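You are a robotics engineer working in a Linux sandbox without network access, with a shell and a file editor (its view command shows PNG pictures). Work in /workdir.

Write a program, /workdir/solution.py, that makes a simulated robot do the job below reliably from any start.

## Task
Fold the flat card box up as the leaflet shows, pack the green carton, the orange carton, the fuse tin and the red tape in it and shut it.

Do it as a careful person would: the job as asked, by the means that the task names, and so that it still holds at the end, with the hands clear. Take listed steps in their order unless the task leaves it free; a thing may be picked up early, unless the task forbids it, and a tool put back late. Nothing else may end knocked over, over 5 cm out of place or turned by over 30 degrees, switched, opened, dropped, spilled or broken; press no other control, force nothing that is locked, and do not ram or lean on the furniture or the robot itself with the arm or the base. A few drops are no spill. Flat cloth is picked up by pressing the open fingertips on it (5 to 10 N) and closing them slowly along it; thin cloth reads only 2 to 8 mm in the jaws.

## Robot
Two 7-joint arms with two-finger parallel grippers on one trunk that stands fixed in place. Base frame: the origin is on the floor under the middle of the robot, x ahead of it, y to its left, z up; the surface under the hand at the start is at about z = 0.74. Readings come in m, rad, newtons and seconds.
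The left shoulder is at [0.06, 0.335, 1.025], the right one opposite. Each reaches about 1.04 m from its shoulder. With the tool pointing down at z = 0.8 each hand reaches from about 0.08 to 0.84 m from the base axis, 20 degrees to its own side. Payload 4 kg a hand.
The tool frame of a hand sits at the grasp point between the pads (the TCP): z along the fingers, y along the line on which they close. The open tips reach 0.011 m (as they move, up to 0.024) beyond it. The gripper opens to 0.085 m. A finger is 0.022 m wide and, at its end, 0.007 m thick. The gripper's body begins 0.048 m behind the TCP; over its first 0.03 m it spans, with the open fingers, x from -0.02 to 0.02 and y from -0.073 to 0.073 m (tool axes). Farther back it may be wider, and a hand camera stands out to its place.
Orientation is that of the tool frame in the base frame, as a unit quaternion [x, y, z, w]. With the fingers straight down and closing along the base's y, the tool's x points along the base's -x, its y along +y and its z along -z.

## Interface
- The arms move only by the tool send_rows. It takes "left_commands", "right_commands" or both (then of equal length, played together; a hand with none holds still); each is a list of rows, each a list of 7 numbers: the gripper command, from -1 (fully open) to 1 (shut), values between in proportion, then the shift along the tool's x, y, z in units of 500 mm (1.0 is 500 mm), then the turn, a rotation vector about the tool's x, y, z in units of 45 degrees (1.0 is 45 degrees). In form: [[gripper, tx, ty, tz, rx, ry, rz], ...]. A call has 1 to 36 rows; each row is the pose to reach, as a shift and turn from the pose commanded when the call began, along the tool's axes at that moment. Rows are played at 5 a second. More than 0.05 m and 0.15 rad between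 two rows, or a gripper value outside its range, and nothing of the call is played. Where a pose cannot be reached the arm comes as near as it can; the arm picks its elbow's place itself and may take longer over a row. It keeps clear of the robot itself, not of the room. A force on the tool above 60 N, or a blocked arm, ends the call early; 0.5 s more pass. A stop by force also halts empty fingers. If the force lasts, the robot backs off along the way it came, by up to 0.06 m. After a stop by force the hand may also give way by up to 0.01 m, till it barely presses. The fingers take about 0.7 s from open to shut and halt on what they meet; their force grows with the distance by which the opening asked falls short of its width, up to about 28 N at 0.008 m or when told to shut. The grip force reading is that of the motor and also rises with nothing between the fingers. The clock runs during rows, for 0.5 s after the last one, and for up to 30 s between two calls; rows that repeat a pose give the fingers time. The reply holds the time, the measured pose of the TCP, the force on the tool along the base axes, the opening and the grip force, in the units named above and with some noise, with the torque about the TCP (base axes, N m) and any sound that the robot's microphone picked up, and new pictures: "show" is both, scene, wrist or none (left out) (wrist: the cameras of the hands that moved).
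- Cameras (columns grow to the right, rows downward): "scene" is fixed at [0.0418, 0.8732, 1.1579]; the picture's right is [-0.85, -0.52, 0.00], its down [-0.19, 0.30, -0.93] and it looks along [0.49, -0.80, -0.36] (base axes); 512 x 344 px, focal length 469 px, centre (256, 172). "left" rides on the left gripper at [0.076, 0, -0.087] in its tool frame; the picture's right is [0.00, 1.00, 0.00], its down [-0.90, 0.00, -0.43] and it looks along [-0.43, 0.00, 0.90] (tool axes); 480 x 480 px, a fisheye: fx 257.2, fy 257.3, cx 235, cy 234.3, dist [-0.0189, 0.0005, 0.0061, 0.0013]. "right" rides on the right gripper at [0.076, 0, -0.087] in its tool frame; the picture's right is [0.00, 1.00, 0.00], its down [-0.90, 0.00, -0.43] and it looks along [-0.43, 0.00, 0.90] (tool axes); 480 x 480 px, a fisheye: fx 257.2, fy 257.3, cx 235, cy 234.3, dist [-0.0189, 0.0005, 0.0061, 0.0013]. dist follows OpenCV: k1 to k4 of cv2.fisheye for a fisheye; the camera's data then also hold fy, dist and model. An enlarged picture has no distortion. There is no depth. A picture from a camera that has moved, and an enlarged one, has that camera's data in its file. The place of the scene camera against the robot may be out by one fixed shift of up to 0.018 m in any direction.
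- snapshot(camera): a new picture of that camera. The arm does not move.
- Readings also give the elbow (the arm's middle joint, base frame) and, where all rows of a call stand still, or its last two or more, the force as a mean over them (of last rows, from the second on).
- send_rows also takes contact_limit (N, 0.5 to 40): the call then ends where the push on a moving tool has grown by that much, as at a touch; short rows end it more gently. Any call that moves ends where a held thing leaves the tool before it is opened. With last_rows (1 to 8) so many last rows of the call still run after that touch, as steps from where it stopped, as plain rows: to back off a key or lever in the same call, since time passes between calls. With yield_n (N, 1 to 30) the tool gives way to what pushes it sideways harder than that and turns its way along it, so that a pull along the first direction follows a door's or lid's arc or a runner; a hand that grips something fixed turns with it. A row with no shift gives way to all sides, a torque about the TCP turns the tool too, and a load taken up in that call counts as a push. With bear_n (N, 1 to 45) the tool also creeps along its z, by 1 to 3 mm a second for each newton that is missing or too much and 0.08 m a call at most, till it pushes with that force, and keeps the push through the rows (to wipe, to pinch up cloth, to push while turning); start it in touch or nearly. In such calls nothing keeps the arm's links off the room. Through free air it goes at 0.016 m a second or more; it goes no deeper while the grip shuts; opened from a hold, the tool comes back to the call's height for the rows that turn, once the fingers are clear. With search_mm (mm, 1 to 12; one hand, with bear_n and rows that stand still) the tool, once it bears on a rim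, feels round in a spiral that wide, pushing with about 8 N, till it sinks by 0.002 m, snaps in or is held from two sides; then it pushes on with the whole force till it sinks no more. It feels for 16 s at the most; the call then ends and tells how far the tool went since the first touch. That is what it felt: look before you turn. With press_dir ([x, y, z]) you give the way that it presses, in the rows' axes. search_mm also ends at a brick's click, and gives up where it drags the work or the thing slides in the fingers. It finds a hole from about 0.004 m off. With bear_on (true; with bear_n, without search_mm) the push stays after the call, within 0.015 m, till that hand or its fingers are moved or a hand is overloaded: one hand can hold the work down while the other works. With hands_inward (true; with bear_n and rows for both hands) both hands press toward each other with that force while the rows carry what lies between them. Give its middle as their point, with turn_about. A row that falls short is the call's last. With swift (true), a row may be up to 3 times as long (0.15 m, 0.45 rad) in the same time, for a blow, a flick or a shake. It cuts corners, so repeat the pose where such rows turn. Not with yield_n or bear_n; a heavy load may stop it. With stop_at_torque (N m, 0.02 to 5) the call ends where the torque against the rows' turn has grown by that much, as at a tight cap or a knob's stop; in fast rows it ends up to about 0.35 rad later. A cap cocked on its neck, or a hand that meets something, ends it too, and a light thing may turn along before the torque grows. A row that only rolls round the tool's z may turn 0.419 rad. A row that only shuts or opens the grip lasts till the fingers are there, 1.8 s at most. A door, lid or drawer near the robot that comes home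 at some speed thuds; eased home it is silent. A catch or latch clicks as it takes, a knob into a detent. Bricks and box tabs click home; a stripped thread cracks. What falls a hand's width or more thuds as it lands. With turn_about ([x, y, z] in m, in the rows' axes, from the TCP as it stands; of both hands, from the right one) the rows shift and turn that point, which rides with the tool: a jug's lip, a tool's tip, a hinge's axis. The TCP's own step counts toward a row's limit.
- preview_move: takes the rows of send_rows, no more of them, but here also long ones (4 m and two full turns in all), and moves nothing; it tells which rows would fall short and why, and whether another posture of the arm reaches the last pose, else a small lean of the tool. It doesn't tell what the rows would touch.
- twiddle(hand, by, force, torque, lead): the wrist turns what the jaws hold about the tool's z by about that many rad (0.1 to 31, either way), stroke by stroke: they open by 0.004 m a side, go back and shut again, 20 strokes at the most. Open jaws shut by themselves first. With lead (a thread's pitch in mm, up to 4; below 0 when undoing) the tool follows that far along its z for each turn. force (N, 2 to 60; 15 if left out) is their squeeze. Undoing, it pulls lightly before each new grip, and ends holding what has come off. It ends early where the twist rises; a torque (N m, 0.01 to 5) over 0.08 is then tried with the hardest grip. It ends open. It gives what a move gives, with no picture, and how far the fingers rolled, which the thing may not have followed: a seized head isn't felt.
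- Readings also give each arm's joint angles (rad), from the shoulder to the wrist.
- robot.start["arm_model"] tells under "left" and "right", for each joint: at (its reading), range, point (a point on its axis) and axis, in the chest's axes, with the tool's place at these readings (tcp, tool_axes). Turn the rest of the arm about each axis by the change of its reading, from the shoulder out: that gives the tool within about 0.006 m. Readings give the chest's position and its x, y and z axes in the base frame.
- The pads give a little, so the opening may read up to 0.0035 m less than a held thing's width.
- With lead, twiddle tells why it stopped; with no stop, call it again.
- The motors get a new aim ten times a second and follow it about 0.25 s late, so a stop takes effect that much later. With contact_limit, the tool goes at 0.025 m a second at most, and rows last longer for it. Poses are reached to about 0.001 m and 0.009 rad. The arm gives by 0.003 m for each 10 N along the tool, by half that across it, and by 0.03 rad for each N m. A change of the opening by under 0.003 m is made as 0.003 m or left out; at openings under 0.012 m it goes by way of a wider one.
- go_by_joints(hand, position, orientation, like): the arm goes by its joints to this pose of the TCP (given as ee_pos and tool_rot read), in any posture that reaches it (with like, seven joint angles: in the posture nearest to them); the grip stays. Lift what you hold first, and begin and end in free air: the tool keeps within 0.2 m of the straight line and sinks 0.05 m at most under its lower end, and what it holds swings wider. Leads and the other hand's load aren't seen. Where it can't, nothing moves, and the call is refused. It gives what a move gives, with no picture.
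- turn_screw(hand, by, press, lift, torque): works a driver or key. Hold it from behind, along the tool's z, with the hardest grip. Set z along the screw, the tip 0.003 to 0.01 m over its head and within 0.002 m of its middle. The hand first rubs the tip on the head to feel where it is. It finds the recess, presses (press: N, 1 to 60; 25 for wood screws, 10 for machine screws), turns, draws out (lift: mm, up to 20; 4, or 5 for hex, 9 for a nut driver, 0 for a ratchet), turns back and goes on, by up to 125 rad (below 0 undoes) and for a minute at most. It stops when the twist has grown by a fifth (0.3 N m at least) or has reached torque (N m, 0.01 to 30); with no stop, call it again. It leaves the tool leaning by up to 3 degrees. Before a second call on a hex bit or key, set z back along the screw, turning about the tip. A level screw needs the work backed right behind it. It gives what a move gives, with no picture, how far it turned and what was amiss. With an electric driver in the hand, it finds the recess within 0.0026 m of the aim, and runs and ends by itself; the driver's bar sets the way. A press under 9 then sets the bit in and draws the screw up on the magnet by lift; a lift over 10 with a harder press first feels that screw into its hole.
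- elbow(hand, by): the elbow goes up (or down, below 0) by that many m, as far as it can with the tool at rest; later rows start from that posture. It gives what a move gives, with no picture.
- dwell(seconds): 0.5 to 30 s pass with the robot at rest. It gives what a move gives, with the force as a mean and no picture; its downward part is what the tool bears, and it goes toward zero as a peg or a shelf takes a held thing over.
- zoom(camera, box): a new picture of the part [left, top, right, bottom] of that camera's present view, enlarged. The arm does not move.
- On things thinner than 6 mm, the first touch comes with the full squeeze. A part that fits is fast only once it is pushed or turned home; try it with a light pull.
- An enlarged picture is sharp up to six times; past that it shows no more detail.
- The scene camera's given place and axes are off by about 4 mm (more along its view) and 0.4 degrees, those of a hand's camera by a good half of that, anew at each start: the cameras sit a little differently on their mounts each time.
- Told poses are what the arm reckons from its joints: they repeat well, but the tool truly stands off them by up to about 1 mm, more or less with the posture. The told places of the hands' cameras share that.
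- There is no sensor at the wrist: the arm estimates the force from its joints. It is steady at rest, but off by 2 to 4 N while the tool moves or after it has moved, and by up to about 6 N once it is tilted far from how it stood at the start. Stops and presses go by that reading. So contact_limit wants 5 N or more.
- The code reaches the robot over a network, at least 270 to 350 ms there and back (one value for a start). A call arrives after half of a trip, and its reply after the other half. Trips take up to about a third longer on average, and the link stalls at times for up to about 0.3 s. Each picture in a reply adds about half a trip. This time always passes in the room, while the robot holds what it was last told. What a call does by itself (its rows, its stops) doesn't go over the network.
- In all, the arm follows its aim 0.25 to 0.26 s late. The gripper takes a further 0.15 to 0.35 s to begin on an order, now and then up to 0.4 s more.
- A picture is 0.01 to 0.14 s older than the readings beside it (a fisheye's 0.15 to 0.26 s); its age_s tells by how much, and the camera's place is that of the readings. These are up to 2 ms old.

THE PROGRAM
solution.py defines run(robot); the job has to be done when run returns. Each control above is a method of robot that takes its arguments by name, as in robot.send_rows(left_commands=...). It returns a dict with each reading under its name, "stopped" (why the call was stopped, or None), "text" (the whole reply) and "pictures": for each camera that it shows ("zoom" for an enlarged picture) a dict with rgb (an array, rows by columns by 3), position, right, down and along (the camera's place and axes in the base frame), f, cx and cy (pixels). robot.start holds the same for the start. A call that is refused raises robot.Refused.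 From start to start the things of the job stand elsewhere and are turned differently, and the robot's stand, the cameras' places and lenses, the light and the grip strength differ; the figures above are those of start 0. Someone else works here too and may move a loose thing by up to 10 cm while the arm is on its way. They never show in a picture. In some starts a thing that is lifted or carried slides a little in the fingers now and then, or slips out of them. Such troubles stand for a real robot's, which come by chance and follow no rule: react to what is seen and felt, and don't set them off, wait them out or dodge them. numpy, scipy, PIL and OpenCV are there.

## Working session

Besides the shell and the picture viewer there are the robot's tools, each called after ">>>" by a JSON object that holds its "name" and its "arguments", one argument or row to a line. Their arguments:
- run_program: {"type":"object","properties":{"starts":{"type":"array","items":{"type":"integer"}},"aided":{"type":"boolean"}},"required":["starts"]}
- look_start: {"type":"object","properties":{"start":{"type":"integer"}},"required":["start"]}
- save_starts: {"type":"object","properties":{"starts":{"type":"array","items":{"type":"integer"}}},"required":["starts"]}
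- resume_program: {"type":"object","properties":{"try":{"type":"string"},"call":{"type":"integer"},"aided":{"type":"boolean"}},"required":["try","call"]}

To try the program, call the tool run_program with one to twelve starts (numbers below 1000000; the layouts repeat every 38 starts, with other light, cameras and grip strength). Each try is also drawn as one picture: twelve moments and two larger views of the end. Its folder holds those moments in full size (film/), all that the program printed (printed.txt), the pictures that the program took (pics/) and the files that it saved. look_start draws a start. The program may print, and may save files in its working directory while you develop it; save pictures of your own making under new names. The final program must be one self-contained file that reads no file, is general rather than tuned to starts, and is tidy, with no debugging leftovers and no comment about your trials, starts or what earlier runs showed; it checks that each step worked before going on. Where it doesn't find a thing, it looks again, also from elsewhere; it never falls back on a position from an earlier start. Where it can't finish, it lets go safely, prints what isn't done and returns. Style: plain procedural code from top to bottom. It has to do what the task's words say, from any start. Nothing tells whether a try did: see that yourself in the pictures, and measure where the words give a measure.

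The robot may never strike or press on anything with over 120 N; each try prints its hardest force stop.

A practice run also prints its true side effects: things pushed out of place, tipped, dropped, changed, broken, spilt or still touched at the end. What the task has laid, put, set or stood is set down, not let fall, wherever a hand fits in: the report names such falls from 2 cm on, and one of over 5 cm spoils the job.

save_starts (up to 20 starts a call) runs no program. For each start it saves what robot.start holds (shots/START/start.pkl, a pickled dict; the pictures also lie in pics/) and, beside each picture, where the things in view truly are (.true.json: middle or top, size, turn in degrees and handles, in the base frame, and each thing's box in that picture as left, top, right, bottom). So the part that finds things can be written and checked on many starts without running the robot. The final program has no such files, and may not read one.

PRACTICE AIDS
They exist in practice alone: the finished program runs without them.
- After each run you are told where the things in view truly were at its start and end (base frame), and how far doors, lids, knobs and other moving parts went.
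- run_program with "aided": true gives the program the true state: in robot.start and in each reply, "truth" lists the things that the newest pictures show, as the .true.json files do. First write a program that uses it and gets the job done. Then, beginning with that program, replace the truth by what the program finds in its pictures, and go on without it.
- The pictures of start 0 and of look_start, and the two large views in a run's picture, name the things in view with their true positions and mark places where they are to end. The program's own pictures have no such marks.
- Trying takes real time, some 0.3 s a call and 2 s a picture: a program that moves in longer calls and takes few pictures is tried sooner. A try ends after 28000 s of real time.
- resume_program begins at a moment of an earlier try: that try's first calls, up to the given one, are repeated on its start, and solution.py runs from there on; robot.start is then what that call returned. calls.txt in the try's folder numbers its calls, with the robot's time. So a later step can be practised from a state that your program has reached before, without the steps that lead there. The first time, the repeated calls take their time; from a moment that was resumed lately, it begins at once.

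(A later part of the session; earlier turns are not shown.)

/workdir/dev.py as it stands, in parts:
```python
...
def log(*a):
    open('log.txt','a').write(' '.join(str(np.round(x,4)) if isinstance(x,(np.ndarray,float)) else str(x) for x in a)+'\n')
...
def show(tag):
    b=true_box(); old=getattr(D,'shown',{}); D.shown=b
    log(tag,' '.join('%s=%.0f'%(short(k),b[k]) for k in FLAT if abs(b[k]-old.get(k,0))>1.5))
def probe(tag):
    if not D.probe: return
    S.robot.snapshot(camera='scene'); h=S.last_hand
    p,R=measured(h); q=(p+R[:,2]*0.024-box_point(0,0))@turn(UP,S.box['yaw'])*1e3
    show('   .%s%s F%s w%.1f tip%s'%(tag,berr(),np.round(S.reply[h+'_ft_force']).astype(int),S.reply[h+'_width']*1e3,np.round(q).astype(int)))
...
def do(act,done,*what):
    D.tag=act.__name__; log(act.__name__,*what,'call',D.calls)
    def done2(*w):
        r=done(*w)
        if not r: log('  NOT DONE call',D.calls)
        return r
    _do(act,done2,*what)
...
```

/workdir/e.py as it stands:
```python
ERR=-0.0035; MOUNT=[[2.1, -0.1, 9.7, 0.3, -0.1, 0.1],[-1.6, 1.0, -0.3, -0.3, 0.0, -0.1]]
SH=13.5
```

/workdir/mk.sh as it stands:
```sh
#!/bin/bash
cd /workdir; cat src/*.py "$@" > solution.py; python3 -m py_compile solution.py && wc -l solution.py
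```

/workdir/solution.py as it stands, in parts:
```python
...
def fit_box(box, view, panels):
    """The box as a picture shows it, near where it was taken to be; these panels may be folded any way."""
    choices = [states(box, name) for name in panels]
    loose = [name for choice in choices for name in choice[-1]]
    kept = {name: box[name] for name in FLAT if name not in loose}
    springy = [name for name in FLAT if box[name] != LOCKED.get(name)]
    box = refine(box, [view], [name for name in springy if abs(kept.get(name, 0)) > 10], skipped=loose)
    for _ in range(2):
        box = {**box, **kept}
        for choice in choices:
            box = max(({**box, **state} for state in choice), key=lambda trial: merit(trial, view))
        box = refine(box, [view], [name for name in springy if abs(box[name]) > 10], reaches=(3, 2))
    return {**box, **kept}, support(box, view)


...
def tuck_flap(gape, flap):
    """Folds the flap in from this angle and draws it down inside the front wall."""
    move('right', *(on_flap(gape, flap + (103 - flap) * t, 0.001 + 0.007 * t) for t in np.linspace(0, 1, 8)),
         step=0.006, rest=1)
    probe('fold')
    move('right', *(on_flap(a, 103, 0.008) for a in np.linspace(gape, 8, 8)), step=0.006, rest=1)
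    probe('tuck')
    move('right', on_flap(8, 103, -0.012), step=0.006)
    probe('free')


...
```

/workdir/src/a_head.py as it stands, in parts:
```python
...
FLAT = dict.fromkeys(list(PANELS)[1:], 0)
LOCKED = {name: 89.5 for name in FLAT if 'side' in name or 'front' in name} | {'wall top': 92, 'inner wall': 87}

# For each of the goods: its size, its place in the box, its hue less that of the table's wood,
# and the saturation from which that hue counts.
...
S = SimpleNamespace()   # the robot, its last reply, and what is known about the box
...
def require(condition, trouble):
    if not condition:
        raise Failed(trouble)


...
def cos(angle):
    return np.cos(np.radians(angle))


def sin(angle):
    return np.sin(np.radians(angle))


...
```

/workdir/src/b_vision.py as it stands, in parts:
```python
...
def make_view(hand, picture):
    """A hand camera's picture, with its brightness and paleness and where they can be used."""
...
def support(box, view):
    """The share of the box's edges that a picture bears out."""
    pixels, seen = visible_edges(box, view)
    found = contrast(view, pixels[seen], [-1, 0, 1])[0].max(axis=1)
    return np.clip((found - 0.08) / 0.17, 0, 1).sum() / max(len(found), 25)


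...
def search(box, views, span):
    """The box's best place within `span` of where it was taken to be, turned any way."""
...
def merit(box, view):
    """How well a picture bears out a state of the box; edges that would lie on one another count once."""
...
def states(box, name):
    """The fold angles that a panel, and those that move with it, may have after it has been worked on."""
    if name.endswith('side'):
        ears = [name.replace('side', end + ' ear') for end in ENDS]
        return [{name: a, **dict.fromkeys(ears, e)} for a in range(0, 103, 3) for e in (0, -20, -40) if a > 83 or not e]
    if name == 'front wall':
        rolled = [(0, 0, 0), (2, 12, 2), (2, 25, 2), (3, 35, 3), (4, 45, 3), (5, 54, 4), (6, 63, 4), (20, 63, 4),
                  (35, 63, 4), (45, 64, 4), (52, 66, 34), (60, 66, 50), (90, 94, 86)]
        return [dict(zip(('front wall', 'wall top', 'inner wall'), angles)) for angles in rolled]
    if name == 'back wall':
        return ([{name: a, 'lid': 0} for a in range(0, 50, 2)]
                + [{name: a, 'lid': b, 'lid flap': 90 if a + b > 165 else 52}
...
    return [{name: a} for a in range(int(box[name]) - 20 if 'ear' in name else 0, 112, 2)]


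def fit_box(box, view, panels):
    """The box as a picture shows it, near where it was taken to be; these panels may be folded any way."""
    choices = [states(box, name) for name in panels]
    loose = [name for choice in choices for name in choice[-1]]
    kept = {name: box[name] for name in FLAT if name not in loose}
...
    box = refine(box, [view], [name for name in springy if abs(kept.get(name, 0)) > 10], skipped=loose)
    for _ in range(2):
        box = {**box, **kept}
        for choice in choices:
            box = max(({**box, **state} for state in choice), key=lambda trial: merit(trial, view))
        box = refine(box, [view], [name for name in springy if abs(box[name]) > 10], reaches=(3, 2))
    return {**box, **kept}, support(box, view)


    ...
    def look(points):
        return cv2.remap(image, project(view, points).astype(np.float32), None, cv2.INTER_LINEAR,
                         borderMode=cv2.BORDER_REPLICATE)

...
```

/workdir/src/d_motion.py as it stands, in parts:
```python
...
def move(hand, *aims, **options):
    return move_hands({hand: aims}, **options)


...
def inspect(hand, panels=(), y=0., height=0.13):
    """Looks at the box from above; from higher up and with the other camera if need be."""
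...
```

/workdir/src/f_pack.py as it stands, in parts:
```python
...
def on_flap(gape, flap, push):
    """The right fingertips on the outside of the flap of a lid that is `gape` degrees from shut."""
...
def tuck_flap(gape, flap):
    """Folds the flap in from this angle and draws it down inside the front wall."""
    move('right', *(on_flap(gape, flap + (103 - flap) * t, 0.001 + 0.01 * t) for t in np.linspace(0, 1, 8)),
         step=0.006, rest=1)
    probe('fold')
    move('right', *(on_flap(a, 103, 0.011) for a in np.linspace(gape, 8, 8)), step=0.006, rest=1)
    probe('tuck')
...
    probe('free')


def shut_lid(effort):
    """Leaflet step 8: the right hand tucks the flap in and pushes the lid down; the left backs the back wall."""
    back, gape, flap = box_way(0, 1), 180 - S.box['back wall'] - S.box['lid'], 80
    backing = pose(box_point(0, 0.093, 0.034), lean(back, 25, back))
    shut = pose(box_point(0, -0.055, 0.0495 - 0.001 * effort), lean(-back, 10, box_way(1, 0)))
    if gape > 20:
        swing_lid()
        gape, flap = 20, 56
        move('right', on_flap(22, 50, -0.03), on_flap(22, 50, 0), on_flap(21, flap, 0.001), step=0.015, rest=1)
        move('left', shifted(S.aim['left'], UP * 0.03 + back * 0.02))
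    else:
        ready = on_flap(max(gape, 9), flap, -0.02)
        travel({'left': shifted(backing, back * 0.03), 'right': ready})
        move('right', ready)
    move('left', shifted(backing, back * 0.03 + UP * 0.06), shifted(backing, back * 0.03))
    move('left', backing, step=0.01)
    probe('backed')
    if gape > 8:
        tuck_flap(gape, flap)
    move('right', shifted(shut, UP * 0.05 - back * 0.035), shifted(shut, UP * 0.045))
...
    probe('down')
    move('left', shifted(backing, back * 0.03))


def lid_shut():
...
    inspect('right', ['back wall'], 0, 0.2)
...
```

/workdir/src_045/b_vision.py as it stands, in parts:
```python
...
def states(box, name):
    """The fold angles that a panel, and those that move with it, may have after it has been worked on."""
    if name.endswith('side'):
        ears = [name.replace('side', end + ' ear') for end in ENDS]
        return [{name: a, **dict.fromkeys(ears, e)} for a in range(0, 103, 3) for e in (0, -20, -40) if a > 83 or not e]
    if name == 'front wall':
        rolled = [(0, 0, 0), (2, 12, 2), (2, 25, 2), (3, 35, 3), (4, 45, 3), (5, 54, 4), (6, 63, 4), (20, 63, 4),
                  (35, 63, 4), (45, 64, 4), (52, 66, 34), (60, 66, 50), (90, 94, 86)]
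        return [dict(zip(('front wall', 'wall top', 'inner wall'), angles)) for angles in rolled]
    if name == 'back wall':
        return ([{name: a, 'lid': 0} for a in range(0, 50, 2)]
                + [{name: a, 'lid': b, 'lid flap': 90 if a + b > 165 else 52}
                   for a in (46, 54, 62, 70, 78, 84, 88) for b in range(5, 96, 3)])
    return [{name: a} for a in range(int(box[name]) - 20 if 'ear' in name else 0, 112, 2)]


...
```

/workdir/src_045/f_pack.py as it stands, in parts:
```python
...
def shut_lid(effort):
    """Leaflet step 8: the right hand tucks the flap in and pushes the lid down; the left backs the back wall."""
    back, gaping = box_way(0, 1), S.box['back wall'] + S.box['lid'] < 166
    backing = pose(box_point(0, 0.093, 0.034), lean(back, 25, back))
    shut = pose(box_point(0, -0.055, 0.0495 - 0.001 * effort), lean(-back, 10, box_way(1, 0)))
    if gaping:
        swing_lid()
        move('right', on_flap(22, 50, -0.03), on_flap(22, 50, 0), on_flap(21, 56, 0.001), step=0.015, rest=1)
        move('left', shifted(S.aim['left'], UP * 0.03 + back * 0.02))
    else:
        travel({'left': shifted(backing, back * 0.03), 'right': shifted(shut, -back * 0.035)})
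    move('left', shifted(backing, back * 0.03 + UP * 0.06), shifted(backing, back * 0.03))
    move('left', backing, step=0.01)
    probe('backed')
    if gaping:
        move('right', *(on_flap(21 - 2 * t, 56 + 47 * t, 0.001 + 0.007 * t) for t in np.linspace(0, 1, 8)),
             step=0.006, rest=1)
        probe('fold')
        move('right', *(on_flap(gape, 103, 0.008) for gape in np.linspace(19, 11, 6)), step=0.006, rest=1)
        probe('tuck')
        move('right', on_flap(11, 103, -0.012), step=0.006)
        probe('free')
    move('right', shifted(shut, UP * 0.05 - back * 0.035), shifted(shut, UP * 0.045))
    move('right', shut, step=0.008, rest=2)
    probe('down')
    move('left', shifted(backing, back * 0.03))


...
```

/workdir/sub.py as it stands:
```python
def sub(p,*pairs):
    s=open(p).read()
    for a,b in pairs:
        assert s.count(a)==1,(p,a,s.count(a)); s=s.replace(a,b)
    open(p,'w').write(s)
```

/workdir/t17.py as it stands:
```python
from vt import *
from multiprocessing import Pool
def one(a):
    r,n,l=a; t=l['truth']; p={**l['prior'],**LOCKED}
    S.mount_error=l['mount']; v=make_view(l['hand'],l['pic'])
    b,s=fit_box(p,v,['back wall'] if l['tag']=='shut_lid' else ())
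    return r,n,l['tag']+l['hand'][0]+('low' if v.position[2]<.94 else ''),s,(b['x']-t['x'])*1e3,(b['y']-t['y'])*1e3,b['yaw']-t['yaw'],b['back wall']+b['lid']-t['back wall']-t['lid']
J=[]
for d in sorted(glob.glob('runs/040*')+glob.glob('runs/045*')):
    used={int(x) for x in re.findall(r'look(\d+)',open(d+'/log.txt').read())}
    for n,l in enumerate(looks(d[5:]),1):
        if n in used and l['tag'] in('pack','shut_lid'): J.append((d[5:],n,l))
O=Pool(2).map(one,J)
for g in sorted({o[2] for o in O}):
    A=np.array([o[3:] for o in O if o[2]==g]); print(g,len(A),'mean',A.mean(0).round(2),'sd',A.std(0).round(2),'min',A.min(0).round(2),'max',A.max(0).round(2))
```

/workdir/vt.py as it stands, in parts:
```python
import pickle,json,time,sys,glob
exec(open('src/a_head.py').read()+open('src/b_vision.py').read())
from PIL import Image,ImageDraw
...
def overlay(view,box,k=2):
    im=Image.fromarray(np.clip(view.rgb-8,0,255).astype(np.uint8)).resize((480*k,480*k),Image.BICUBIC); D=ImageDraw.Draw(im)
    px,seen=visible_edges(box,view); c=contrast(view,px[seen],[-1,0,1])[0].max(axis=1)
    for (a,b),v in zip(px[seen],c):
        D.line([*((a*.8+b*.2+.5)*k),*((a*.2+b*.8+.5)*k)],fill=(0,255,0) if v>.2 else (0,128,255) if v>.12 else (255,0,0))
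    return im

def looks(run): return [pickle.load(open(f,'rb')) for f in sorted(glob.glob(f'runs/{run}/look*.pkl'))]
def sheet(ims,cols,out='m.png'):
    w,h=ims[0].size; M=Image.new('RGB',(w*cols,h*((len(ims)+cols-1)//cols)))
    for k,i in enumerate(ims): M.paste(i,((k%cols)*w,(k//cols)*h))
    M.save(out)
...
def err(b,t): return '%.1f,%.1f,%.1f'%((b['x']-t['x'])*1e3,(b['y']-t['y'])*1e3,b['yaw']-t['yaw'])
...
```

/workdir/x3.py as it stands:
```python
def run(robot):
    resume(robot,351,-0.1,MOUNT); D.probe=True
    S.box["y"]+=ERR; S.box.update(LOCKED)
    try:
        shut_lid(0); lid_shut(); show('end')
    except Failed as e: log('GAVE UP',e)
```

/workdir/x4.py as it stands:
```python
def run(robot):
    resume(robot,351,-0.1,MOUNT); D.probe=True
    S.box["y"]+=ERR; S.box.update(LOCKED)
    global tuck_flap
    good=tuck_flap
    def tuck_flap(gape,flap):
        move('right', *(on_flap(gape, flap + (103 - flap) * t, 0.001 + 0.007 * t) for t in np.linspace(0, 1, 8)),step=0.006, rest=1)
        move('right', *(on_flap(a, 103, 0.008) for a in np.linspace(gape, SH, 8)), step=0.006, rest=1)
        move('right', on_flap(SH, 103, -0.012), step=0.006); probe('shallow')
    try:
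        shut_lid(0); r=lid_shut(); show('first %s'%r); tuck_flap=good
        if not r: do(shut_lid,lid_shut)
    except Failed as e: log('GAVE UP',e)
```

>>> {"name": "resume_program", "arguments": {
  "try": "045_start30",
  "call": 351,
  "aided": true
}}

```text
start 30: the program ran to its end; ended at 897 s after 31 calls; force stops 0; side effects: none; picture: runs/047_start30/film.png
truly, at the start (base frame, m): flat card box middle [0.463, 0.032, 0.741], turned -93.0 degrees; green carton middle [0.346, -0.257, 0.765], turned -178.0 degrees; flat card box inside top [0.465, 0.031, 0.743], turned -93.0 degrees; orange carton middle [0.342, -0.173, 0.763], turned -178.0 degrees; fuse tin middle [0.463, -0.252, 0.761], turned 92.0 degrees; red tape middle [0.459, -0.168, 0.76], turned 92.0 degrees; flat card box left side middle [0.47, 0.15, 0.741], turned to 0.0 degrees (shut 90.0, open 0.0); flat card box front wall middle [0.359, 0.038, 0.741], turned to -0.0 degrees (shut 90.0, open 0.0); flat card box back wall middle [0.567, 0.025, 0.741], turned to -0.0 degrees (shut 90.0, open 0.0); flat card box wall top middle [0.333, 0.039, 0.741], turned to -0.0 degrees (shut 90.0, open 0.0); flat card box left front ear middle [0.364, 0.157, 0.741], turned to -0.0 degrees (shut 90.0, open 0.0); flat card box left back ear middle [0.574, 0.144, 0.741], turned to 0.0 degrees (shut 90.0, open 0.0); flat card box right side middle [0.456, -0.087, 0.741], turned to 0.0 degrees (shut 90.0, open 0.0); flat card box inner wall middle [0.308, 0.041, 0.741], turned to 0.0 degrees (shut 90.0, open 0.0); flat card box right front ear middle [0.35, -0.081, 0.741], turned to -0.0 degrees (shut 90.0, open 0.0); flat card box right back ear middle [0.56, -0.093, 0.741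], turned to 0.0 degrees (shut 90.0, open 0.0)
truly, at the end (base frame, m): flat card box middle [0.51, 0.022, 0.741], turned 0.0 degrees; green carton middle [0.47, 0.054, 0.757], turned 180.0 degrees; flat card box inside top [0.51, 0.024, 0.743], turned 0.0 degrees; orange carton middle [0.553, 0.051, 0.755], turned 180.0 degrees; fuse tin middle [0.471, -0.01, 0.753], turned -177.0 degrees; red tape middle [0.548, -0.013, 0.752], turned -177.0 degrees; flat card box lid middle [0.51, 0.029, 0.787], turned to 92.3 degrees (shut 90.0, open 0.0); flat card box back wall middle [0.511, 0.105, 0.764], turned to 87.2 degrees (shut 90.0, open 0.0); flat card box wall top middle [0.51, -0.057, 0.786], turned to 91.5 degrees (shut 90.0, open 0.0); flat card box right back ear middle [0.582, 0.1, 0.764], turned to 89.3 degrees (shut 90.0, open 0.0); flat card box left back ear middle [0.439, 0.101, 0.764], turned to 89.3 degrees (shut 90.0, open 0.0); flat card box right lid wing middle [0.6, 0.025, 0.77], turned to 97.5 degrees (shut 90.0, open 0.0); flat card box left lid wing middle [0.42, 0.026, 0.77], turned to 97.7 degrees (shut 90.0, open 0.0); flat card box lid flap middle [0.51, -0.048, 0.77], turned to 87.1 degrees (shut 90.0, open 0.0); flat card box right side middle [0.607, 0.021, 0.764], turned to 89.3 degrees (shut 90.0, open 0.0); flat card box left side middle [0.413, 0.022, 0.764], turned to 89.3 degrees (shut 90.0, open 0.0)
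truly, parts that move: flat card box left side turns from 90 (shut) to 0 (open) degrees: 0 at the start, 0 to 89.3 on the way, 89.3 at the end; flat card box front wall turns from 90 (shut) to 0 (open) degrees: -0 at the start, -0 to 89.4 on the way, 89.3 at the end; flat card box back wall turns from 90 (shut) to 0 (open) degrees: -0 at the start, -0 to 90.7 on the way, 87.2 at the end; flat card box wall top turns from 90 (shut) to 0 (open) degrees: -0 at the start, -0 to 91.5 on the way, 91.5 at the end; flat card box left front ear turns from 90 (shut) to 0 (open) degrees: -0 at the start, -0 to -0 on the way, -0 at the end; flat card box left back ear turns from 90 (shut) to 0 (open) degrees: 0 at the start, 0 to 94.9 on the way, 89.3 at the end; flat card box right side turns from 90 (shut) to 0 (open) degrees: 0 at the start, 0 to 89.3 on the way, 89.3 at the end; flat card box inner wall turns from 90 (shut) to 0 (open) degrees: 0 at the start, 0 to 87.6 on the way, 87.6 at the end
```

```bash
cd /workdir; cut -c1-190 runs/047_start30/log.txt; echo "SH=13.5" >> e.py; ./mk.sh dev.py e.py x4.py
```

```text
resume FW=89 WT=92 IW=88 BW=32 LF=48 LS=89 LBE=95 RS=89 RBE=95
   .lid55e(0.2,0.5,0.4) F[-2  2  1] w0.0 tip[ 0 10 98] BW=91 lid=54 LLW=98 RLW=98
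   .lid68e(1.2,3.5,0.4) F[-2  1  2] w0.0 tip[-1 -1 84] lid=66
   .backede(1.2,-0.5,0.4) F[ 0  3 -1] w0.0 tip[-1 94 34] lid=69 LF=54
   .folde(-0.8,-1.5,-0.6) F[  0 -10   2] w0.0 tip[  2 -69  78] BW=85 lid=76 LF=93 LBE=89 RBE=89
   .tucke(-0.8,-3.5,0.4) F[  1 -10   4] w0.0 tip[  2 -73  49] lid=85 LF=97
   .freee(1.2,4.5,-0.6) F[0 0 8] w0.0 tip[  0 -85  48] LF=90
   .downe(1.2,4.5,-0.6) F[0 0 0] w0.0 tip[  0 -55  49] lid=92 LF=87
  look201 r 0.56/0.60 e(0.4,5.0,-1.9)  BW93/87 lid90/92 LF90/87
end 
1437 solution.py
```

>>> {"name": "resume_program", "arguments": {
  "try": "045_start30",
  "call": 351,
  "aided": true
}}

```text
start 30: the program ran to its end; ended at 896 s after 29 calls; force stops 0; side effects: none; picture: runs/048_start30/film.png
truly, at the start (base frame, m): flat card box middle [0.463, 0.032, 0.741], turned -93.0 degrees; green carton middle [0.346, -0.257, 0.765], turned -178.0 degrees; flat card box inside top [0.465, 0.031, 0.743], turned -93.0 degrees; orange carton middle [0.342, -0.173, 0.763], turned -178.0 degrees; fuse tin middle [0.463, -0.252, 0.761], turned 92.0 degrees; red tape middle [0.459, -0.168, 0.76], turned 92.0 degrees; flat card box left side middle [0.47, 0.15, 0.741], turned to 0.0 degrees (shut 90.0, open 0.0); flat card box front wall middle [0.359, 0.038, 0.741], turned to -0.0 degrees (shut 90.0, open 0.0); flat card box back wall middle [0.567, 0.025, 0.741], turned to -0.0 degrees (shut 90.0, open 0.0); flat card box wall top middle [0.333, 0.039, 0.741], turned to -0.0 degrees (shut 90.0, open 0.0); flat card box left front ear middle [0.364, 0.157, 0.741], turned to -0.0 degrees (shut 90.0, open 0.0); flat card box left back ear middle [0.574, 0.144, 0.741], turned to 0.0 degrees (shut 90.0, open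 0.0); flat card box right side middle [0.456, -0.087, 0.741], turned to 0.0 degrees (shut 90.0, open 0.0); flat card box inner wall middle [0.308, 0.041, 0.741], turned to 0.0 degrees (shut 90.0, open 0.0); flat card box right front ear middle [0.35, -0.081, 0.741], turned to -0.0 degrees (shut 90.0, open 0.0); flat card box right back ear middle [0.56, -0.093, 0.741], turned to 0.0 degrees (shut 90.0, open 0.0)
truly, at the end (base frame, m): flat card box middle [0.512, 0.052, 0.741], turned -1.0 degrees; green carton middle [0.471, 0.085, 0.757], turned 179.0 degrees; flat card box inside top [0.512, 0.053, 0.743], turned -1.0 degrees; orange carton middle [0.555, 0.08, 0.755], turned 179.0 degrees; fuse tin middle [0.472, 0.021, 0.753], turned -178.0 degrees; red tape middle [0.549, 0.017, 0.752], turned -178.0 degrees; flat card box lid middle [0.512, 0.06, 0.795], turned to 87.2 degrees (shut 90.0, open 0.0); flat card box lid flap middle [0.51, -0.018, 0.785], turned to 90.1 degrees (shut 90.0, open 0.0); flat card box wall top middle [0.51, -0.027, 0.786], turned to 91.5 degrees (shut 90.0, open 0.0); flat card box left lid wing middle [0.422, 0.057, 0.778], turned to 96.7 degrees (shut 90.0, open 0.0); flat card box right lid wing middle [0.602, 0.053, 0.778], turned to 96.3 degrees (shut 90.0, open 0.0); flat card box back wall middle [0.513, 0.135, 0.764], turned to 86.6 degrees (shut 90.0, open 0.0); flat card box inner wall middle [0.51, -0.023, 0.764], turned to 87.6 degrees (shut 90.0, open 0.0); flat card box front wall middle [0.51, -0.03, 0.764], turned to 89.3 degrees (shut 90.0, open 0.0); flat card box left side middle [0.415, 0.054, 0.764], turned to 89.3 degrees (shut 90.0, open 0.0); flat card box right side middle [0.608, 0.05, 0.764], turned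 to 89.3 degrees (shut 90.0, open 0.0)
truly, parts that move: flat card box left side turns from 90 (shut) to 0 (open) degrees: 0 at the start, 0 to 89.3 on the way, 89.3 at the end; flat card box front wall turns from 90 (shut) to 0 (open) degrees: -0 at the start, -0 to 89.4 on the way, 89.3 at the end; flat card box back wall turns from 90 (shut) to 0 (open) degrees: -0 at the start, -0 to 90.7 on the way, 86.6 at the end; flat card box wall top turns from 90 (shut) to 0 (open) degrees: -0 at the start, -0 to 91.5 on the way, 91.5 at the end; flat card box left front ear turns from 90 (shut) to 0 (open) degrees: -0 at the start, -0 to -0 on the way, -0 at the end; flat card box left back ear turns from 90 (shut) to 0 (open) degrees: 0 at the start, 0 to 94.9 on the way, 89.3 at the end; flat card box right side turns from 90 (shut) to 0 (open) degrees: 0 at the start, 0 to 89.3 on the way, 89.3 at the end; flat card box inner wall turns from 90 (shut) to 0 (open) degrees: 0 at the start, 0 to 87.6 on the way, 87.6 at the end
```

```bash
cd /workdir; cut -c1-190 runs/048_start30/log.txt
```

```text
resume FW=89 WT=92 IW=88 BW=32 LF=48 LS=89 LBE=95 RS=89 RBE=95
   .lid55e(0.2,0.5,0.4) F[-3  4  1] w0.0 tip[ 0 11 98] BW=91 lid=54 LLW=98 RLW=98
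   .lid68e(0.2,3.5,-0.6) F[0 1 0] w0.0 tip[ 1 -1 84] lid=66
   .backede(-0.8,-0.5,-0.6) F[-1  4 -1] w0.0 tip[ 0 93 34] lid=70 LF=50
   .shallowe(0.2,2.5,0.4) F[ 2 -2 -1] w0.0 tip[  0 -86  61] BW=87 lid=80 LF=66 LBE=89 RBE=89
   .downe(-2.8,-10.5,0.4) F[  1 -21   4] w0.0 tip[  3 -69  50] lid=87 LF=90
  look201 r 0.14/0.56 e(1.7,3.2,-0.1)  BW92/87 lid93/87 LF90/90
first True 
```

```bash
cd /workdir && python3 - <<'E'
from sub import sub
sub('src/f_pack.py',
("0.001 + 0.007 * t) for t in np.linspace(0, 1, 8)),","0.001 + 0.01 * t) for t in np.linspace(0, 1, 8)),"),
("on_flap(a, 103, 0.008) for a","on_flap(a, 103, 0.011) for a"),
("    move('right', on_flap(8, 103, -0.012), step=0.006)","    move('right', on_flap(9, 103, -0.012), step=0.006)"),
("    move('right', shut, step=0.008, rest=2)\n","    require(not move('right', shut, step=0.008, rest=2, contact_limit=14), 'the lid does not go down')\n"),
('''    inspect('right', ['back wall'], 0, 0.2)
    return S.box['back wall'] + S.box['lid'] > 175
''','''    """Looks from above, then from the front, where even a small gape shows."""
    inspect('right', ['back wall'], 0, 0.2)
    if S.box['back wall'] + S.box['lid'] > 160:
        inspect('right', ['back wall'], -0.15, 0.09)
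    return S.box['back wall'] + S.box['lid'] > 177
'''))
sub('src/b_vision.py',
("for a in (46, 54, 62, 70, 78, 84, 88) for b in range(5, 96, 3)])","for a in (46, 54, 62, 70, 78, 87) for b in range(5, 96, 3 if a < 87 else 2)])"),
("    springy = [name for name in FLAT if box[name] != LOCKED.get(name)]\n","    springy = [name for name in FLAT if box[name] != LOCKED.get(name) and name != 'back wall']\n"))
E
OMP_NUM_THREADS=1 python3 t17.py
```

```text
packr 66 mean [ 0.86  0.27  0.08  0.12 -0.45] sd [0.02 0.81 0.76 0.26 0.18] min [ 0.81 -0.96 -1.57 -0.17 -0.78] max [ 0.91  2.16  1.95  0.78 -0.06]
packrlow 50 mean [ 0.85  0.07  0.09  0.18 -0.49] sd [0.03 0.74 0.69 0.31 0.18] min [ 0.76 -2.03 -1.38 -0.37 -0.78] max [ 0.89  1.96  1.88  0.91 -0.06]
shut_lidr 15 mean [0.69 0.1  2.56 0.17 0.99] sd [0.13 1.62 1.58 0.62 1.82] min [ 0.54 -3.43 -0.11 -1.18 -2.6 ] max [0.87 2.73 4.58 1.79 4.17]
```

```bash
cd /workdir && cat > t18.py <<'E'
from vt import *
ims=[]
for r,n in [a.split(':') for a in sys.argv[1:]]:
    l=pickle.load(open(sorted(glob.glob(f'runs/{r}/look*.pkl'))[int(n)],'rb')); S.mount_error=l['mount']; v=make_view(l['hand'],l['pic']); t=l['truth']
    b,s=fit_box({**l['prior'],**LOCKED},v,['back wall']); print(r,round(s,2),err(b,t),{k:(round(b[k]),round(t[k])) for k in ('back wall','lid','lid flap')},'true support %.2f'%support(t,v))
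    ims+=[overlay(v,x,2).crop((180,60,780,560)) for x in (t,b)]
sheet(ims[0::2]+ims[1::2],len(ims)//2)
E
python3 t18.py 047_start30:-1 048_start30:-1 040_start6:-1
```

```text
047_start30 0.41 0.3,5.6,-1.9 {'back wall': (87, 87), 'lid': (93, 92), 'lid flap': (90, 87)} true support 0.73
048_start30 0.15 -3.0,-27.0,-0.1 {'back wall': (70, 87), 'lid': (89, 87), 'lid flap': (52, 90)} true support 0.69
040_start6 0.62 -0.9,4.6,0.4 {'back wall': (87, 87), 'lid': (93, 93), 'lid flap': (90, 86)} true support 0.87
```

View /workdir/m.png

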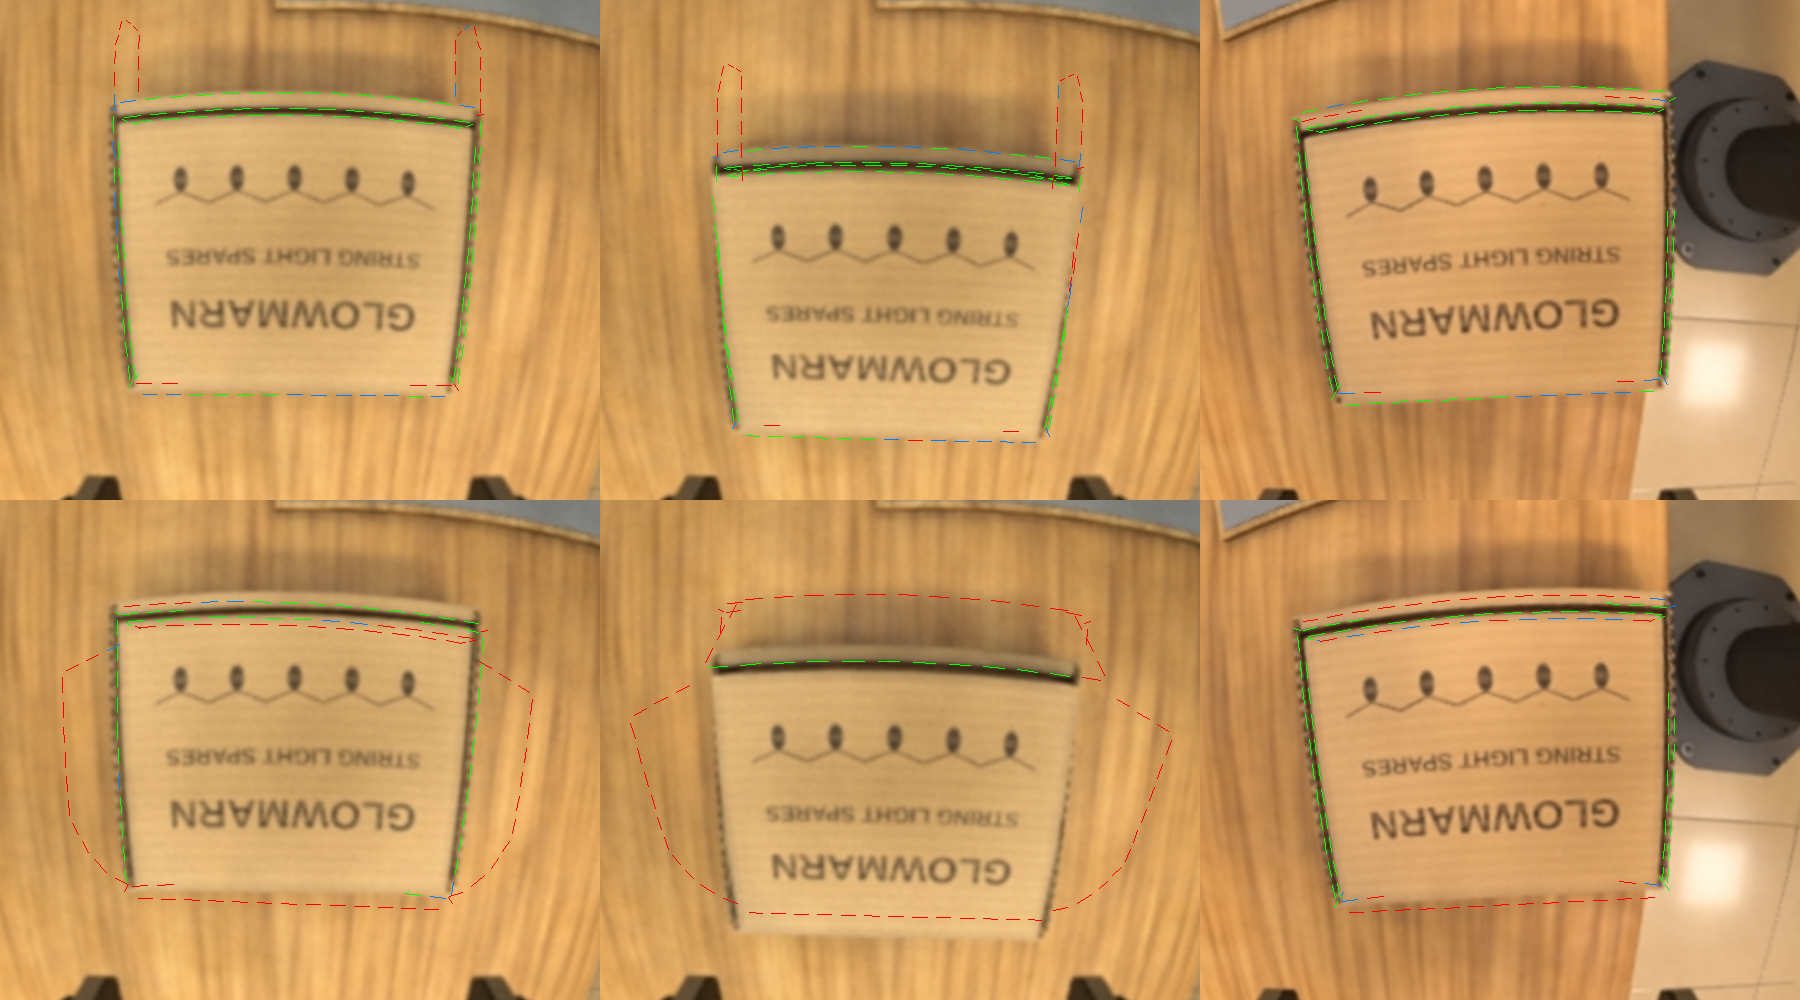

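```bash
cd /workdir && python3 - <<'E'
from sub import sub
sub('src/a_head.py',("| {'wall top': 92, 'inner wall': 87}\n","| {'wall top': 92, 'inner wall': 87}\nSHUT = {'back wall': 87, 'lid': 93, 'lid flap': 90}\n"))
sub('src/f_pack.py',("    inspect('right', ['back wall'], 0, 0.2)\n    if S.box","    S.box.update(SHUT)\n    inspect('right', ['back wall'], 0, 0.2)\n    if S.box"))
sub('src/b_vision.py',('''        for choice in choices:
            box = max(({**box, **state} for state in choice), key=lambda trial: merit(trial, view))
''','''        slid = [{'x': box['x'] - by * sin(box['yaw']), 'y': box['y'] + by * cos(box['yaw'])}
                for by in np.linspace(-0.009, 0.009, 13)]
        for choice in (*choices, slid):
            box = max(({**box, **state} for state in choice), key=lambda trial: merit(trial, view))
'''))
E
cat > t17.py <<'E'
from vt import *
from multiprocessing import Pool
PAN={'fold_side':lambda l:None}
def one(a):
    r,n,l,line=a; t=l['truth']; p=dict(l['prior'])
    if p['front wall']>80 and l['tag']!='lock_front': p.update(LOCKED)
    if l['tag']=='shut_lid': p.update(SHUT)
    m=re.findall(r' ([A-Z]{2,3})-?\d+/',line); full={''.join(w[0] for w in k.split()).upper():k for k in FLAT if ' ' in k}
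    panels=[full[k] for k in m] if l['tag']=='fold_ears' else [full[k] for k in m[:1]]
    S.mount_error=l['mount']; v=make_view(l['hand'],l['pic'])
    b,s=fit_box(p,v,panels)
    ang=max([abs(b[k]-t[k]) for k in panels]+[0]) if l['tag']!='shut_lid' else b['back wall']+b['lid']-t['back wall']-t['lid']
    return r,n,l['tag']+l['hand'][0]+('*' if panels else ''),s,(b['x']-t['x'])*1e3,(b['y']-t['y'])*1e3,b['yaw']-t['yaw'],ang
J=[]
for d in sorted(sum((glob.glob(f'runs/{a}*') for a in sys.argv[2:]),[])):
    used={int(x):y for x,y in re.findall(r'look(\d+)(.*)',open(d+'/log.txt').read())}
    for n,l in enumerate(looks(d[5:]),1):
        if n in used and re.search(sys.argv[1],l['tag']): J.append((d[5:],n,l,used[n]))
O=Pool(2).map(one,J); np.set_printoptions(suppress=True,linewidth=200)
for g in sorted({o[2] for o in O}):
    A=np.array([o[3:] for o in O if o[2]==g]); print(g.ljust(15),len(A),'sup %.2f'%A[:,0].min(),'mean',A.mean(0)[1:].round(1),'sd',A.std(0)[1:].round(1),'max',abs(A).max(0)[1:].round(1))
for o in O:
    if np.hypot(*o[4:6])>3.5 or abs(o[7])>12: print(*o[:3],np.round(o[3:],1))
E
time OMP_NUM_THREADS=1 python3 t17.py . 040 045
```

```text
crease_frontl   14 sup 0.66 mean [ 0.1 -1.3  0.1  0. ] sd [0.9 0.7 0.2 0. ] max [1.6 2.5 0.6 0. ]
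crease_frontr*  14 sup 0.68 mean [0.2 0.8 0.  4. ] sd [0.7 0.7 0.3 0.2] max [2.  2.1 0.6 4.9]
fold_earsl      14 sup 0.66 mean [ 0.2 -1.4  0.1  0. ] sd [0.9 0.7 0.2 0. ] max [2.  2.7 0.5 0. ]
fold_earsl*     30 sup 0.68 mean [0.  0.2 0.1 1. ] sd [0.9 0.9 0.3 0.6] max [1.9 1.8 0.7 3.3]
fold_earsr      58 sup 0.70 mean [0.1 0.1 0.1 0. ] sd [0.9 0.8 0.3 0. ] max [2.3 2.1 0.9 0. ]
fold_earsr*     14 sup 0.74 mean [ 0.4 -0.1  0.   1.3] sd [0.8 0.8 0.3 0.9] max [2.2 2.  0.6 3.9]
fold_flapl*     14 sup 0.83 mean [0.3 0.6 0.1 2.3] sd [1.1 1.  0.3 1.6] max [2.9 2.  0.9 5.6]
fold_flapr      14 sup 0.89 mean [ 0.6  0.1 -0.   0. ] sd [1.3 1.  0.4 0. ] max [3.  2.8 0.8 0. ]
fold_sidel      26 sup 0.79 mean [ 0.4 -0.3  0.1  0. ] sd [0.9 0.9 0.3 0. ] max [1.9 2.3 0.7 0. ]
fold_sidel*     27 sup 0.79 mean [ 0.1 -0.3  0.1  2.5] sd [0.9 0.8 0.3 1.2] max [1.9 1.6 0.6 6. ]
fold_sider      35 sup 0.84 mean [0.2 0.4 0.  0. ] sd [1.  0.7 0.2 0. ] max [2.7 1.9 0.6 0. ]
fold_sider*     8 sup 0.82 mean [0.2 0.2 0.  3.2] sd [0.6 0.6 0.1 2.7] max [1.  1.7 0.3 8.6]
fold_wingl*     29 sup 0.89 mean [0.6 0.4 0.1 2.1] sd [1.1 0.9 0.3 1.6] max [2.8 1.8 0.7 9.2]
fold_wingr      29 sup 0.79 mean [0.7 0.4 0.2 0. ] sd [1.5 0.9 0.4 0. ] max [5.  2.2 0.8 0. ]
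lock_frontl     18 sup 0.59 mean [ 0.1 -1.1  0.1  0. ] sd [0.9 0.7 0.3 0. ] max [1.6 2.5 0.6 0. ]
lock_frontr*    18 sup 0.80 mean [ 0.2 -0.3  0.1  1.3] sd [0.8 0.8 0.2 0.9] max [2.2 2.3 0.7 3.4]
packr           116 sup 0.76 mean [0.2 0.1 0.1 0. ] sd [0.8 0.7 0.3 0. ] max [2.2 1.9 0.9 0. ]
raise_backr     14 sup 0.84 mean [ 0.5 -0.4  0.2  0. ] sd [0.7 0.8 0.3 0. ] max [2.5 1.9 0.7 0. ]
raise_backr*    14 sup 0.81 mean [0.3 0.5 0.1 1. ] sd [1.1 0.8 0.4 0.6] max [2.7 1.8 0.8 2.5]
shut_lidr*      15 sup 0.66 mean [0.4 0.3 0.4 1.1] sd [1.2 0.6 0.4 0.8] max [3.1 2.1 1.1 2.1]
040_start5 29 fold_wingr [ 0.8  5.  -0.4  0.4  0. ]
040_start5 31 fold_wingr [1.  5.  1.  0.2 0. ]
045_start35 31 fold_flapr [ 1.  -2.3  2.8 -0.8  0. ]
045_start35 48 shut_lidr* [ 0.9 -3.1  2.1 -0.  -1.1]
real	2m28.966s
user	4m25.016s
sys	0m3.797s
```

```bash
cd /workdir; sed -i "s/S.box.update(LOCKED)/S.box.update(LOCKED); S.box.update({s+' lid wing':98 for s in SIDES})/" x3.py x4.py; ./mk.sh dev.py e.py x4.py
```

```text
1444 solution.py
```

>>> {"name": "resume_program", "arguments": {
  "try": "045_start30",
  "call": 351,
  "aided": true
}}

```text
start 30: the program ran to its end; ended at 885 s after 23 calls; force stops 0; side effects: spares lid is still touched; picture: runs/049_start30/film.png
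truly, at the start (base frame, m): flat card box middle [0.463, 0.032, 0.741], turned -93.0 degrees; green carton middle [0.346, -0.257, 0.765], turned -178.0 degrees; flat card box inside top [0.465, 0.031, 0.743], turned -93.0 degrees; orange carton middle [0.342, -0.173, 0.763], turned -178.0 degrees; fuse tin middle [0.463, -0.252, 0.761], turned 92.0 degrees; red tape middle [0.459, -0.168, 0.76], turned 92.0 degrees; flat card box left side middle [0.47, 0.15, 0.741], turned to 0.0 degrees (shut 90.0, open 0.0); flat card box front wall middle [0.359, 0.038, 0.741], turned to -0.0 degrees (shut 90.0, open 0.0); flat card box back wall middle [0.567, 0.025, 0.741], turned to -0.0 degrees (shut 90.0, open 0.0); flat card box wall top middle [0.333, 0.039, 0.741], turned to -0.0 degrees (shut 90.0, open 0.0); flat card box left front ear middle [0.364, 0.157, 0.741], turned to -0.0 degrees (shut 90.0, open 0.0); flat card box left back ear middle [0.574, 0.144, 0.741], turned to 0.0 degrees (shut 90.0, open 0.0); flat card box right side middle [0.456, -0.087, 0.741], turned to 0.0 degrees (shut 90.0, open 0.0); flat card box inner wall middle [0.308, 0.041, 0.741], turned to 0.0 degrees (shut 90.0, open 0.0); flat card box right front ear middle [0.35, -0.081, 0.741], turned to -0.0 degrees (shut 90.0, open 0.0); flat card box right back ear middle [0.56, -0.093, 0.741], turned to 0.0 degrees (shut 90.0, open 0.0)
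truly, at the end (base frame, m): flat card box middle [0.511, 0.022, 0.741], turned 0.0 degrees; green carton middle [0.47, 0.055, 0.757], turned 179.0 degrees; flat card box inside top [0.511, 0.024, 0.743], turned 0.0 degrees; orange carton middle [0.554, 0.052, 0.755], turned 180.0 degrees; fuse tin middle [0.472, -0.008, 0.753], turned -178.0 degrees; red tape middle [0.549, -0.012, 0.752], turned -177.0 degrees; flat card box back wall middle [0.511, 0.105, 0.764], turned to 85.9 degrees (shut 90.0, open 0.0); flat card box lid flap middle [0.51, -0.047, 0.804], turned to 87.5 degrees (shut 90.0, open 0.0); flat card box wall top middle [0.51, -0.056, 0.786], turned to 91.5 degrees (shut 90.0, open 0.0); flat card box lid middle [0.511, 0.032, 0.804], turned to 80.9 degrees (shut 90.0, open 0.0); flat card box left back ear middle [0.44, 0.101, 0.764], turned to 89.2 degrees (shut 90.0, open 0.0); flat card box inner wall middle [0.51, -0.053, 0.764], turned to 87.6 degrees (shut 90.0, open 0.0); flat card box right back ear middle [0.583, 0.1, 0.764], turned to 89.2 degrees (shut 90.0, open 0.0); flat card box front wall middle [0.51, -0.06, 0.764], turned to 89.3 degrees (shut 90.0, open 0.0); flat card box right lid wing middle [0.6, 0.025, 0.788], turned to 97.8 degrees (shut 90.0, open 0.0); flat card box left lid wing middle [0.421, 0.026, 0.788], turned to 97.6 degrees (shut 90.0, open 0.0)
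truly, parts that move: flat card box left side turns from 90 (shut) to 0 (open) degrees: 0 at the start, 0 to 89.3 on the way, 89.3 at the end; flat card box front wall turns from 90 (shut) to 0 (open) degrees: -0 at the start, -0 to 89.4 on the way, 89.3 at the end; flat card box back wall turns from 90 (shut) to 0 (open) degrees: -0 at the start, -0 to 90.7 on the way, 85.9 at the end; flat card box wall top turns from 90 (shut) to 0 (open) degrees: -0 at the start, -0 to 91.5 on the way, 91.5 at the end; flat card box left front ear turns from 90 (shut) to 0 (open) degrees: -0 at the start, -0 to -0 on the way, -0 at the end; flat card box left back ear turns from 90 (shut) to 0 (open) degrees: 0 at the start, 0 to 94.9 on the way, 89.2 at the end; flat card box right side turns from 90 (shut) to 0 (open) degrees: 0 at the start, 0 to 89.3 on the way, 89.3 at the end; flat card box inner wall turns from 90 (shut) to 0 (open) degrees: 0 at the start, 0 to 87.6 on the way, 87.6 at the end
```

```bash
cd /workdir; cut -c1-190 runs/049_start30/log.txt
```

```text
resume FW=89 WT=92 IW=88 BW=32 LF=48 LS=89 LBE=95 RS=89 RBE=95
   .lid55e(0.2,-0.5,0.4) F[-3  4  0] w0.0 tip[-1 10 98] BW=91 lid=54 LLW=98 RLW=98
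   .lid68e(0.2,3.5,0.4) F[0 1 0] w0.0 tip[-1 -1 84] lid=67
   .backede(0.2,-0.5,0.4) F[-1  4 -1] w0.0 tip[-1 94 34] lid=69 LF=52
   .shallowe(0.2,4.5,-0.6) F[ 1 -1 -2] w0.0 tip[  0 -85  60] BW=86 lid=81 LF=88 LBE=89 RBE=89
  FAILED the lid does not go down call 374
GAVE UP the lid does not go down
```

```bash
cd /workdir && python3 - <<'E'
from sub import sub
sub('x4.py',("probe('shallow')\n","probe('shallow'); globals()['tuck_flap']=good\n"),
("        shut_lid(0); r=lid_shut(); show('first %s'%r); tuck_flap=good\n        if not r: do(shut_lid,lid_shut)\n","        do(shut_lid,lid_shut)\n"))
E
sed -i 's/resume(robot,351,-0.1,/resume(robot,351,-0.11,/' x3.py x4.py; ./mk.sh dev.py e.py x4.py
```

```text
1443 solution.py
```

>>> {"name": "resume_program", "arguments": {
  "try": "045_start30",
  "call": 351,
  "aided": true
}}

```text
start 30: the program ran to its end; ended at 950 s after 53 calls; force stops 0; side effects: none; picture: runs/050_start30/film.png
truly, at the start (base frame, m): flat card box middle [0.463, 0.032, 0.741], turned -93.0 degrees; green carton middle [0.346, -0.257, 0.765], turned -178.0 degrees; flat card box inside top [0.465, 0.031, 0.743], turned -93.0 degrees; orange carton middle [0.342, -0.173, 0.763], turned -178.0 degrees; fuse tin middle [0.463, -0.252, 0.761], turned 92.0 degrees; red tape middle [0.459, -0.168, 0.76], turned 92.0 degrees; flat card box left side middle [0.47, 0.15, 0.741], turned to 0.0 degrees (shut 90.0, open 0.0); flat card box front wall middle [0.359, 0.038, 0.741], turned to -0.0 degrees (shut 90.0, open 0.0); flat card box back wall middle [0.567, 0.025, 0.741], turned to -0.0 degrees (shut 90.0, open 0.0); flat card box wall top middle [0.333, 0.039, 0.741], turned to -0.0 degrees (shut 90.0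, open 0.0); flat card box left front ear middle [0.364, 0.157, 0.741], turned to -0.0 degrees (shut 90.0, open 0.0); flat card box left back ear middle [0.574, 0.144, 0.741], turned to 0.0 degrees (shut 90.0, open 0.0); flat card box right side middle [0.456, -0.087, 0.741], turned to 0.0 degrees (shut 90.0, open 0.0); flat card box inner wall middle [0.308, 0.041, 0.741], turned to 0.0 degrees (shut 90.0, open 0.0); flat card box right front ear middle [0.35, -0.081, 0.741], turned to -0.0 degrees (shut 90.0, open 0.0); flat card box right back ear middle [0.56, -0.093, 0.741], turned to 0.0 degrees (shut 90.0, open 0.0)
truly, at the end (base frame, m): flat card box middle [0.511, 0.018, 0.741], turned -1.0 degrees; green carton middle [0.47, 0.05, 0.757], turned 179.0 degrees; flat card box inside top [0.511, 0.02, 0.743], turned -1.0 degrees; orange carton middle [0.554, 0.047, 0.755], turned 180.0 degrees; fuse tin middle [0.471, -0.013, 0.753], turned -178.0 degrees; red tape middle [0.549, -0.016, 0.752], turned -178.0 degrees; flat card box wall top middle [0.51, -0.06, 0.786], turned to 91.5 degrees (shut 90.0, open 0.0); flat card box lid flap middle [0.51, -0.052, 0.77], turned to 87.1 degrees (shut 90.0, open 0.0); flat card box front wall middle [0.51, -0.063, 0.764], turned to 89.3 degrees (shut 90.0, open 0.0); flat card box inner wall middle [0.51, -0.056, 0.764], turned to 87.6 degrees (shut 90.0, open 0.0); flat card box lid middle [0.511, 0.026, 0.787], turned to 92.3 degrees (shut 90.0, open 0.0); flat card box right lid wing middle [0.6, 0.021, 0.77], turned to 97.4 degrees (shut 90.0, open 0.0); flat card box left lid wing middle [0.421, 0.023, 0.77], turned to 97.6 degrees (shut 90.0, open 0.0); flat card box right side middle [0.607, 0.017, 0.764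], turned to 89.3 degrees (shut 90.0, open 0.0); flat card box left side middle [0.414, 0.019, 0.764], turned to 89.3 degrees (shut 90.0, open 0.0); small goods board middle [0.406, -0.212, 0.745], turned 92.0 degrees
truly, parts that move: flat card box left side turns from 90 (shut) to 0 (open) degrees: 0 at the start, 0 to 89.3 on the way, 89.3 at the end; flat card box front wall turns from 90 (shut) to 0 (open) degrees: -0 at the start, -0 to 89.4 on the way, 89.3 at the end; flat card box back wall turns from 90 (shut) to 0 (open) degrees: -0 at the start, -0 to 90.7 on the way, 87.2 at the end; flat card box wall top turns from 90 (shut) to 0 (open) degrees: -0 at the start, -0 to 91.5 on the way, 91.5 at the end; flat card box left front ear turns from 90 (shut) to 0 (open) degrees: -0 at the start, -0 to -0 on the way, -0 at the end; flat card box left back ear turns from 90 (shut) to 0 (open) degrees: 0 at the start, 0 to 94.9 on the way, 89.3 at the end; flat card box right side turns from 90 (shut) to 0 (open) degrees: 0 at the start, 0 to 89.3 on the way, 89.3 at the end; flat card box inner wall turns from 90 (shut) to 0 (open) degrees: 0 at the start, 0 to 87.6 on the way, 87.6 at the end
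```

```bash
cd /workdir; cut -c1-190 runs/050_start30/log.txt; python3 t18.py 050_start30:1 050_start30:-1
```

```text
resume FW=89 WT=92 IW=88 BW=32 LF=48 LS=89 LBE=95 RS=89 RBE=95
shut_lid call 353
   .lid55e(0.2,0.5,0.4) F[-3  4  1] w0.0 tip[ 1 11 98] BW=91 lid=54 LLW=98 RLW=98
   .lid68e(0.2,3.5,0.4) F[0 1 1] w0.0 tip[ 2  0 84] lid=67
   .backede(0.2,-0.5,0.4) F[-1  4  0] w0.0 tip[ 1 94 34] lid=70 LF=50
   .shallowe(0.2,3.5,0.4) F[0 1 0] w0.0 tip[  0 -86  60] BW=86 lid=81 LF=88 LBE=89 RBE=89
  FAILED the lid does not go down call 374
  look201 r 0.62/0.65 e(1.2,0.4,1.1)  BW87/86 lid81/81 LF90/88
  look202 r 0.88 e(1.1,-2.0,0.4)  BW87/86 lid79/81 LF92/88
  NOT DONE call 382
   .backede(1.1,3.0,0.4) F[-3  1  0] w0.0 tip[ 0 93 34] 
   .folde(0.1,-4.0,0.4) F[  1 -12   1] w0.0 tip[  2 -69  62] LF=98
   .tucke(-0.9,-5.0,0.4) F[  2 -12   4] w0.0 tip[  2 -70  49] lid=85 LF=101
   .freee(1.1,3.0,0.4) F[1 1 0] w0.0 tip[  0 -86  48] LF=91
   .downe(1.1,3.0,0.4) F[2 1 0] w0.0 tip[  0 -55  50] lid=92 LF=87
  look203 r 0.81 e(0.9,-0.4,0.4)  BW87/87 lid94/92 LF90/87
  look204 r 0.80 e(0.2,-1.3,0.4)  BW87/87 lid95/92 LF90/87
050_start30 0.88 1.1,-2.0,0.4 {'back wall': (87, 86), 'lid': (79, 81), 'lid flap': (92, 88)} true support 0.77
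050_start30 0.8 0.2,-1.3,0.4 {'back wall': (87, 87), 'lid': (95, 92), 'lid flap': (90, 87)} true support 0.71
```

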